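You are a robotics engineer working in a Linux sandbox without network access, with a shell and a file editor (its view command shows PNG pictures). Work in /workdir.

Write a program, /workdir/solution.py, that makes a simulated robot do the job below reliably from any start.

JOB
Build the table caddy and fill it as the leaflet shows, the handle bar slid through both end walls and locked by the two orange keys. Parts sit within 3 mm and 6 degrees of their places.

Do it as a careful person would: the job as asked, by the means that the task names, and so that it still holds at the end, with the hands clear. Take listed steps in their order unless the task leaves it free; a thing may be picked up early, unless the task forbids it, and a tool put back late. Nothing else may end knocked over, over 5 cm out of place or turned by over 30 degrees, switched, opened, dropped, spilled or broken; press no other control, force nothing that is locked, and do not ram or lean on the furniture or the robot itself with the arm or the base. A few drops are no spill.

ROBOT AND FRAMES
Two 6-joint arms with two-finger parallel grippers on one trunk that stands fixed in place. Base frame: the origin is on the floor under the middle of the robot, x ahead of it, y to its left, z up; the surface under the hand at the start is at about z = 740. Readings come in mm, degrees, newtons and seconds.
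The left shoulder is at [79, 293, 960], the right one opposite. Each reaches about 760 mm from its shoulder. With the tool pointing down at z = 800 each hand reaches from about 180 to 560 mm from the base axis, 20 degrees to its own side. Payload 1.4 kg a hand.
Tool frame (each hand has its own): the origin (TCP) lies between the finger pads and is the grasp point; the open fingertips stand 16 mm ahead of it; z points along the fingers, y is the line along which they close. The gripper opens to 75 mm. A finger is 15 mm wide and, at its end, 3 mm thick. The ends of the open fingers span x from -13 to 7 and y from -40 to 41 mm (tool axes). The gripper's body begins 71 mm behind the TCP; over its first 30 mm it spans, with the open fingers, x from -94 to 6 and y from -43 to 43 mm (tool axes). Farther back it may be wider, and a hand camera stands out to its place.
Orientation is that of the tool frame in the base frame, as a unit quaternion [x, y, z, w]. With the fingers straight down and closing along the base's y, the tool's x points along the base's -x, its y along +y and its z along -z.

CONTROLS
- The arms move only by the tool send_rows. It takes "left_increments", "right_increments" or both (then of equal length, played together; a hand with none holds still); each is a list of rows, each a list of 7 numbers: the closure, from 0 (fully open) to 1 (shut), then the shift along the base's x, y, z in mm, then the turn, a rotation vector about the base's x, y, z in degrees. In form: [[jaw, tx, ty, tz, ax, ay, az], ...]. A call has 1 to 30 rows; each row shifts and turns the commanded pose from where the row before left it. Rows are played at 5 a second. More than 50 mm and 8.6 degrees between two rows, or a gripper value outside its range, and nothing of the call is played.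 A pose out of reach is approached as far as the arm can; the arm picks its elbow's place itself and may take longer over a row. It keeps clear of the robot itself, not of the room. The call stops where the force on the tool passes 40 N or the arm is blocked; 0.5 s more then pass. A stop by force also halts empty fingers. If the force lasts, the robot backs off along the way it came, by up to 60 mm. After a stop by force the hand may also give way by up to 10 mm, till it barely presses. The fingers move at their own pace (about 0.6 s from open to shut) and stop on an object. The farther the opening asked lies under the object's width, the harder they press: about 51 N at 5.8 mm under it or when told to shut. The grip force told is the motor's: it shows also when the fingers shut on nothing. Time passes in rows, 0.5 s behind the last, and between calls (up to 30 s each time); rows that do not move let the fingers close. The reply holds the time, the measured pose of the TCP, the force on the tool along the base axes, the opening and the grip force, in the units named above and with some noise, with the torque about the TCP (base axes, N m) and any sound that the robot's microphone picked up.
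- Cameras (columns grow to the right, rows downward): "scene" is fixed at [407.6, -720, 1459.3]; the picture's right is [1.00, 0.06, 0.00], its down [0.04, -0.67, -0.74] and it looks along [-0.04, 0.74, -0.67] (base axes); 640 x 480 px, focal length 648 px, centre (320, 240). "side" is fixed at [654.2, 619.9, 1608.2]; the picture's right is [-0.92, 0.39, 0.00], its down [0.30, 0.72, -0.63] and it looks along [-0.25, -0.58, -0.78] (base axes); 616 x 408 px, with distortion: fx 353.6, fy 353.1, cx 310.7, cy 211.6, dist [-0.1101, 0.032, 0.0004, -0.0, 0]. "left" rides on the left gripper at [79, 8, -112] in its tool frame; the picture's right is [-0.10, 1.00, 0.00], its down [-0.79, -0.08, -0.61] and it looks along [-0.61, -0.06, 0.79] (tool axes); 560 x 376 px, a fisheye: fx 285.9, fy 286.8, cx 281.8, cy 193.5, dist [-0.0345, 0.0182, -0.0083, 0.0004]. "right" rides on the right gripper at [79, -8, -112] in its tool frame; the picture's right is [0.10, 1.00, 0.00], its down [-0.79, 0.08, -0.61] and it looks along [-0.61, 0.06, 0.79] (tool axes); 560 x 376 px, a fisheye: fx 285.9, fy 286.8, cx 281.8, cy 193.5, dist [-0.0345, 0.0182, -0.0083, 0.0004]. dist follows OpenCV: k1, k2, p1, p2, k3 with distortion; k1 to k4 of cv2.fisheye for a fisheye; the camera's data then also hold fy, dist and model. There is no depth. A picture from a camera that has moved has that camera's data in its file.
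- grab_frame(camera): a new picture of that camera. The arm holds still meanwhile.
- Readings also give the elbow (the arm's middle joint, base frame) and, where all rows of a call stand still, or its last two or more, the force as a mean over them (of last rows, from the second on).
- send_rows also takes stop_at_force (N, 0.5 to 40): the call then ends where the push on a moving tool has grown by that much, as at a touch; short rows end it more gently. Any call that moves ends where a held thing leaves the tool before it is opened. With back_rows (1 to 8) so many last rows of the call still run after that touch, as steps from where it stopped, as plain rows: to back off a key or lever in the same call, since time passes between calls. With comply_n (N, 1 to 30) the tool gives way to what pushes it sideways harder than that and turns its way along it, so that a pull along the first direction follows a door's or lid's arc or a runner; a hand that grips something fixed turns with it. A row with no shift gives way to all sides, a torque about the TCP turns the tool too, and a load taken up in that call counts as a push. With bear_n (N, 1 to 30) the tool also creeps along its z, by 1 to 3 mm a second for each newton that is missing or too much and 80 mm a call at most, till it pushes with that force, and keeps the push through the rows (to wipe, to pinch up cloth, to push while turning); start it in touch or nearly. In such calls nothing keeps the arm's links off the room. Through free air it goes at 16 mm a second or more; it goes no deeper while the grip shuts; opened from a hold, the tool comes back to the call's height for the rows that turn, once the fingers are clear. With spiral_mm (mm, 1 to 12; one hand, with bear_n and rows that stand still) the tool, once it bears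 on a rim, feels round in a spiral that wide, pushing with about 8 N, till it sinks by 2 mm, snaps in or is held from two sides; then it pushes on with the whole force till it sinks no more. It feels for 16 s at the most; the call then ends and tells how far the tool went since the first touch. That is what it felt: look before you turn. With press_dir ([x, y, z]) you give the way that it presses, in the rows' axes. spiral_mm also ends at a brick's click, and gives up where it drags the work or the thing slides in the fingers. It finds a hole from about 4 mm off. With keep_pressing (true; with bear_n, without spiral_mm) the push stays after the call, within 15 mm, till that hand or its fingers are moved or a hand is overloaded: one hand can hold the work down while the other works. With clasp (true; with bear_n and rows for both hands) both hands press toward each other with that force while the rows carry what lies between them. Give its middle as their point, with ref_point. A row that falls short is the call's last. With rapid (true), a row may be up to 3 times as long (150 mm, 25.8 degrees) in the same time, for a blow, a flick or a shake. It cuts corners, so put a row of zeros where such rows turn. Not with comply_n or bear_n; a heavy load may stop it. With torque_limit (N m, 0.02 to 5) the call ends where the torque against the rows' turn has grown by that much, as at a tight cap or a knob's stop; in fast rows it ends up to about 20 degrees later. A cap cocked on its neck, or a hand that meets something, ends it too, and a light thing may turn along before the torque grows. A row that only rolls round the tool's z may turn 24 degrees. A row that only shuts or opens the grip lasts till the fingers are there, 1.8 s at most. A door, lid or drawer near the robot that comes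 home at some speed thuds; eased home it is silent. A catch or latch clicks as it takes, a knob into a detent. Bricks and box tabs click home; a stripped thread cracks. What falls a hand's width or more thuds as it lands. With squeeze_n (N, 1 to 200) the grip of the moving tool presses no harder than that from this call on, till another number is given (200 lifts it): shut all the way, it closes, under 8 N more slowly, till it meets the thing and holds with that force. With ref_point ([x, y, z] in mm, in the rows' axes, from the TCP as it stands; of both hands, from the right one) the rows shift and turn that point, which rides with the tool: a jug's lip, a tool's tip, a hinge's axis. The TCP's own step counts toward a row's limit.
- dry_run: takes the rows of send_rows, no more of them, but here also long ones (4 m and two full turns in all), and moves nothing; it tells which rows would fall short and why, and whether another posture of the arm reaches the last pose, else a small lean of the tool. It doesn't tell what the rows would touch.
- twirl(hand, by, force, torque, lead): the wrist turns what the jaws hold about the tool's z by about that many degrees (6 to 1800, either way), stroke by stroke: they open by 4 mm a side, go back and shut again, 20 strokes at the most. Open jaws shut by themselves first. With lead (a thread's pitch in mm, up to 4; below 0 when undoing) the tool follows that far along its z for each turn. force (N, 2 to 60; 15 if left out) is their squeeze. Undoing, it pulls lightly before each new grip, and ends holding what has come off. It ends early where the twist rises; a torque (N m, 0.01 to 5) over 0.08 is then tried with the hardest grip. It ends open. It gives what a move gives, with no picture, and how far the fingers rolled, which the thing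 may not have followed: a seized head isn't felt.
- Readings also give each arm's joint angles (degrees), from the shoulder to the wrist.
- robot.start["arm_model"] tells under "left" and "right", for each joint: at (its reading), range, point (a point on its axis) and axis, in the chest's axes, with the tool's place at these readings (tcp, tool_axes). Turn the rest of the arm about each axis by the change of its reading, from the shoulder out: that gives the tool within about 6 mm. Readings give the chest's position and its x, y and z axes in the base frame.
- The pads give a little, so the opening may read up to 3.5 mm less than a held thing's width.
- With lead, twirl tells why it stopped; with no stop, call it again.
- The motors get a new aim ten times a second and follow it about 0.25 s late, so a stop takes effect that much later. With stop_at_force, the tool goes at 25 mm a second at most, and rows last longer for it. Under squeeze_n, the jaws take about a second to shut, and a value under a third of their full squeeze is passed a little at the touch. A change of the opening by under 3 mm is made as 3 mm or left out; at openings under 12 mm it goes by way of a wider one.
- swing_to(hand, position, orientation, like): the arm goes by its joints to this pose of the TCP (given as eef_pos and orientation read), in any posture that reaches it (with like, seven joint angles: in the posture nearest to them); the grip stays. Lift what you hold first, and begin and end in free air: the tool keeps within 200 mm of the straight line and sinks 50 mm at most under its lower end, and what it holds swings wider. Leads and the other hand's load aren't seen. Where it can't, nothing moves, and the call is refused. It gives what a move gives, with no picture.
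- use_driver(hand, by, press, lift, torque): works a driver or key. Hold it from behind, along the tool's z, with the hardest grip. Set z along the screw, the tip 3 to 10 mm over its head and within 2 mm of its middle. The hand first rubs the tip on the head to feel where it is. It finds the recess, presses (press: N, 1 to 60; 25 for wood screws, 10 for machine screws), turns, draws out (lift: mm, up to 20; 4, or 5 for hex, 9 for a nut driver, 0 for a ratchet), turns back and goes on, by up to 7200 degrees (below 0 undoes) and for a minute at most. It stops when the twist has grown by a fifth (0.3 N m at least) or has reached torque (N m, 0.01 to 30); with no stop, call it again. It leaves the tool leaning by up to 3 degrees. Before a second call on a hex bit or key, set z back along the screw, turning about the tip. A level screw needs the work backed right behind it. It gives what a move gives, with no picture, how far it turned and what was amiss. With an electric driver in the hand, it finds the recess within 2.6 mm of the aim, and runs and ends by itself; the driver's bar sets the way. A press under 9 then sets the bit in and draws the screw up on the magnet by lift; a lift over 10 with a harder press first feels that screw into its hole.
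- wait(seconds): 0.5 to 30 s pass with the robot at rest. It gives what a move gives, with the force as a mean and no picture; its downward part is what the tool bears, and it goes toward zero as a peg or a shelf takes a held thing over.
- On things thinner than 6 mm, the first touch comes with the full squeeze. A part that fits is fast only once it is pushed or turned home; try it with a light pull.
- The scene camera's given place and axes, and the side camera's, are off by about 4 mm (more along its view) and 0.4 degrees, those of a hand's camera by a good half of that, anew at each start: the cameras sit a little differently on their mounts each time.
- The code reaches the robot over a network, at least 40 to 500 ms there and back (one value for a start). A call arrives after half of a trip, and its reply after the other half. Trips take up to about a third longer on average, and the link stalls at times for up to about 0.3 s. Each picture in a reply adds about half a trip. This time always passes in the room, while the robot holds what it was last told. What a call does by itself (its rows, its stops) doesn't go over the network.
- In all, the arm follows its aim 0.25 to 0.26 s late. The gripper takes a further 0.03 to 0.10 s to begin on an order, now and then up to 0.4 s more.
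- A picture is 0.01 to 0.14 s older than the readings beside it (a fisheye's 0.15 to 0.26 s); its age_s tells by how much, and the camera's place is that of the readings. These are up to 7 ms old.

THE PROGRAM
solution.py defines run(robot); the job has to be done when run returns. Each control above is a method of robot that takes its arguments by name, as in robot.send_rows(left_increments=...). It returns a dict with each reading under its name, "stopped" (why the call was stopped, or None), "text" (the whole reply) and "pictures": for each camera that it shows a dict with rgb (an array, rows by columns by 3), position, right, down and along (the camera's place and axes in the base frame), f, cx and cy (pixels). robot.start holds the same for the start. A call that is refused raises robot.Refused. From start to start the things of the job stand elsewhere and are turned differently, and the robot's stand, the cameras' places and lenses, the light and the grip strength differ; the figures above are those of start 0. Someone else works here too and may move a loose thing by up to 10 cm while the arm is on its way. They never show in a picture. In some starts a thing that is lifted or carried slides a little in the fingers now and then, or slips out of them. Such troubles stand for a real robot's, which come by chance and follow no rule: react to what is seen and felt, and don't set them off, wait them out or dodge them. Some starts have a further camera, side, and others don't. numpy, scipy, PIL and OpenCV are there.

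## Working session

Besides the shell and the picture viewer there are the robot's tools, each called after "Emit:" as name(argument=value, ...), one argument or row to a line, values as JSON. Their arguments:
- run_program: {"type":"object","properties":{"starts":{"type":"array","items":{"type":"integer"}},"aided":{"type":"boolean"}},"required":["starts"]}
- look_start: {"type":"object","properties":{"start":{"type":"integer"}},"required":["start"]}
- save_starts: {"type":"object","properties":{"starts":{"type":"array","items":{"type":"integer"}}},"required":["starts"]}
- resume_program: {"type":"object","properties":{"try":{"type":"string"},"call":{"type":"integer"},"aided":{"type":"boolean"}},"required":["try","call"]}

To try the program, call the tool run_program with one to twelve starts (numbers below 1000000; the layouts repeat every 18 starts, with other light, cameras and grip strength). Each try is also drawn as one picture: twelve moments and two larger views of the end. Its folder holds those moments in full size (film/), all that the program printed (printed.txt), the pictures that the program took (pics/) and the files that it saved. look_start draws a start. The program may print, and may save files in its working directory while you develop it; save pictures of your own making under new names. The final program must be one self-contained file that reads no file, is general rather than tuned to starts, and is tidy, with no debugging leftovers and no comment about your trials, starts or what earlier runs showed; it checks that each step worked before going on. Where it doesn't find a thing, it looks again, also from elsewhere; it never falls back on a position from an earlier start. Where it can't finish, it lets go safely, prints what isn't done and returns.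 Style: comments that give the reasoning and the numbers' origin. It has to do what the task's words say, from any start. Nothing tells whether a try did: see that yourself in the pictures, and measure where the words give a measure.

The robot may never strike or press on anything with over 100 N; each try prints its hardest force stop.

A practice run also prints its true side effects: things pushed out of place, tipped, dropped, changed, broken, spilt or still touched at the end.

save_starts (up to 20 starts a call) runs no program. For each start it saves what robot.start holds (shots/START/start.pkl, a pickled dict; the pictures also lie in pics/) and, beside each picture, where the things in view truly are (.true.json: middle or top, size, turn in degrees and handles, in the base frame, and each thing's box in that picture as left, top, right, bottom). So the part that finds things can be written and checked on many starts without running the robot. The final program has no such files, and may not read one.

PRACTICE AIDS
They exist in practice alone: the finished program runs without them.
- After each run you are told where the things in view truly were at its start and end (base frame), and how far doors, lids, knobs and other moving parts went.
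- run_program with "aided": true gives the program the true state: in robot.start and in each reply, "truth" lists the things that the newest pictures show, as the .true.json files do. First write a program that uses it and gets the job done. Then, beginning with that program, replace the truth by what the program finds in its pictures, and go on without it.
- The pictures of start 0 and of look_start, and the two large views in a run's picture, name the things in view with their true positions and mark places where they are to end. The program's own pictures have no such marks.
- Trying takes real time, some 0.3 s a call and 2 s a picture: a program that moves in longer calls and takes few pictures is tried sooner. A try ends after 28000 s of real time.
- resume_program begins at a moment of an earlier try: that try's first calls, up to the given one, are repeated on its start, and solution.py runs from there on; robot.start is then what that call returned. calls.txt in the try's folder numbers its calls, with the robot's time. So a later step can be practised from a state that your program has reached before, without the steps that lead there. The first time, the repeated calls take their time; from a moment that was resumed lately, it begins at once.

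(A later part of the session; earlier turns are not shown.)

```bash
cd /workdir; pgrep -f fake.py; grep -h "end wall [lr]\|^start\|TROUBLE\|TOUCH\|Error" tmp/fa.txt tmp/fb.txt | cut -c1-110; cmp solution.py tmp/final_065.py && echo same
```

```text
      end wall right [  2.76  -0.   122.61] [-0.28  0.   -0.96]
      end wall right [-17.    -1.22 112.93] [ 0.    0.12 -0.99]
start 24 ok cpu 61 robot 760 views 265 223 279 230 197 188 267 290 203 295 188 232 189 208
      end wall right [  2.76  -0.   122.61] [-0.28  0.   -0.96]
      end wall right [  2.74  -1.22 122.54] [-0.27  0.12 -0.95]
start 42 ok cpu 88 robot 754 views 238 269 246 215 214 243 248 274 189 263 214 247 214 297
      end wall right [  2.76   0.   122.61] [-0.28  0.   -0.96]
      end wall right [-12.93   0.   112.14] [-0.41  0.   -0.91]
start 60 ok cpu 68 robot 759 views 264 229 258 245 234 227 253 283 187 298 237 226 197 208
      end wall right [  2.76   0.   122.61] [-0.28  0.   -0.96]
      end wall right [  0.    -1.22 122.93] [ 0.    0.12 -0.99]
start 78 ok cpu 71 robot 743 views 226 256 261 211 216 244 255 269 210 277 194 254 193 263
      end wall right [  2.76   0.   122.61] [-0.28  0.   -0.96]
      end wall right [  2.74  -1.22 122.54] [-0.27  0.12 -0.95]
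start 96 ok cpu 68 robot 741 views 264 240 257 216 202 234 226 255 226 295 204 277 202 270
      end wall right [ 19.76  -0.   112.61] [-0.28  0.   -0.96]
      end wall right [  2.74  -1.22 122.54] [-0.27  0.12 -0.95]
start 114 ok cpu 60 robot 735 views 198 224 258 237 238 261 269 273 238 286 213 269 212 255
      end wall right [  4.07  -0.   122.14] [-0.41  0.   -0.91]
      end wall right [-11.7    0.   111.48] [-0.53  0.   -0.85]
start 19 ok cpu 58 robot 766 views 301 297 279 257 230 267 260 229 271 237 201 187 213 189
      end wall right [  5.26  -1.22 121.42] [-0.53  0.12 -0.84]
      end wall right [ -8.84  -1.74 108.51] [-0.82  0.17 -0.55]
start 31 ok cpu 68 robot 728 views 259 282 313 204 221 213 280 252 252 212 215 127 219 183
      end wall right [ -9.57   0.   109.69] [-0.74  0.   -0.67]
      end wall right [  8.92  -1.22 117.35] [-0.89  0.12 -0.44]
start 35 ok cpu 74 robot 789 views 309 248 252 239 211 227 240 235 197 266 212 127 244 385R
      end wall left [ -9.51   0.   116.09] [ 0.95  0.   -0.31]
      end wall right [ -8.08  -1.22 107.35] [-0.89  0.12 -0.44]
start 39 ok cpu 58 robot 760 views 309 258 284 222 212 224 206 189 217 189 186 181 181 398R
      end wall right [  4.04  -1.22 122.07] [-0.4   0.12 -0.91]
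      end wall right [ -9.68  -1.74 109.59] [-0.73  0.17 -0.66]
start 49 ok cpu 60 robot 728 views 284 303 330 224 210 215 269 239 278 183 206 227 213 205
      end wall right [ -9.57   0.   109.69] [-0.74  0.   -0.67]
      end wall right [  8.92  -1.22 117.35] [-0.89  0.12 -0.44]
start 53 ok cpu 71 robot 786 views 249 293 272 231 212 245 227 289 219 254 181 94 185 188
      end wall right [  5.3   -0.   121.48] [-0.53  0.   -0.85]
      end wall right [  8.29  -0.   118.59] [-0.83  0.   -0.56]
start 27 ok cpu 54 robot 808 views 286 217 248 220 241 252 199 237 247 211 190 145 196 210
      end wall left [ -6.43   0.   120.66] [ 0.64  0.   -0.77]
      end wall right [  4.07  -0.   122.14] [-0.41  0.   -0.91]
start 28 ok cpu 56 robot 721 views 267 280 322 228 203 216 226 272 261 256 203 125 212 255
      end wall right [  4.07  -0.   122.14] [-0.41  0.   -0.91]
      end wall right [-11.7    0.   111.48] [-0.53  0.   -0.85]
start 29 ok cpu 62 robot 796 views 235 240 257 242 228 244 239 204 245 201 188 192 201 271
same
```

```bash
cd /workdir; mkdir -p tmp/dev_unshipped; cp dev/s*.py tmp/dev_unshipped/; cp tmp/dev_065/s*.py dev/; cp tmp/final_065.py solution.py; cmp solution.py runs/067_start98/solution.py && cmp solution.py runs/065_start103/solution.py && echo "solution.py is the file of the last 12 tries"; python -m py_compile solution.py && echo compiles; grep -c "pickle\|truth\|/workdir\|# dev" solution.py
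```

```text
solution.py is the file of the last 12 tries
compiles
0
```

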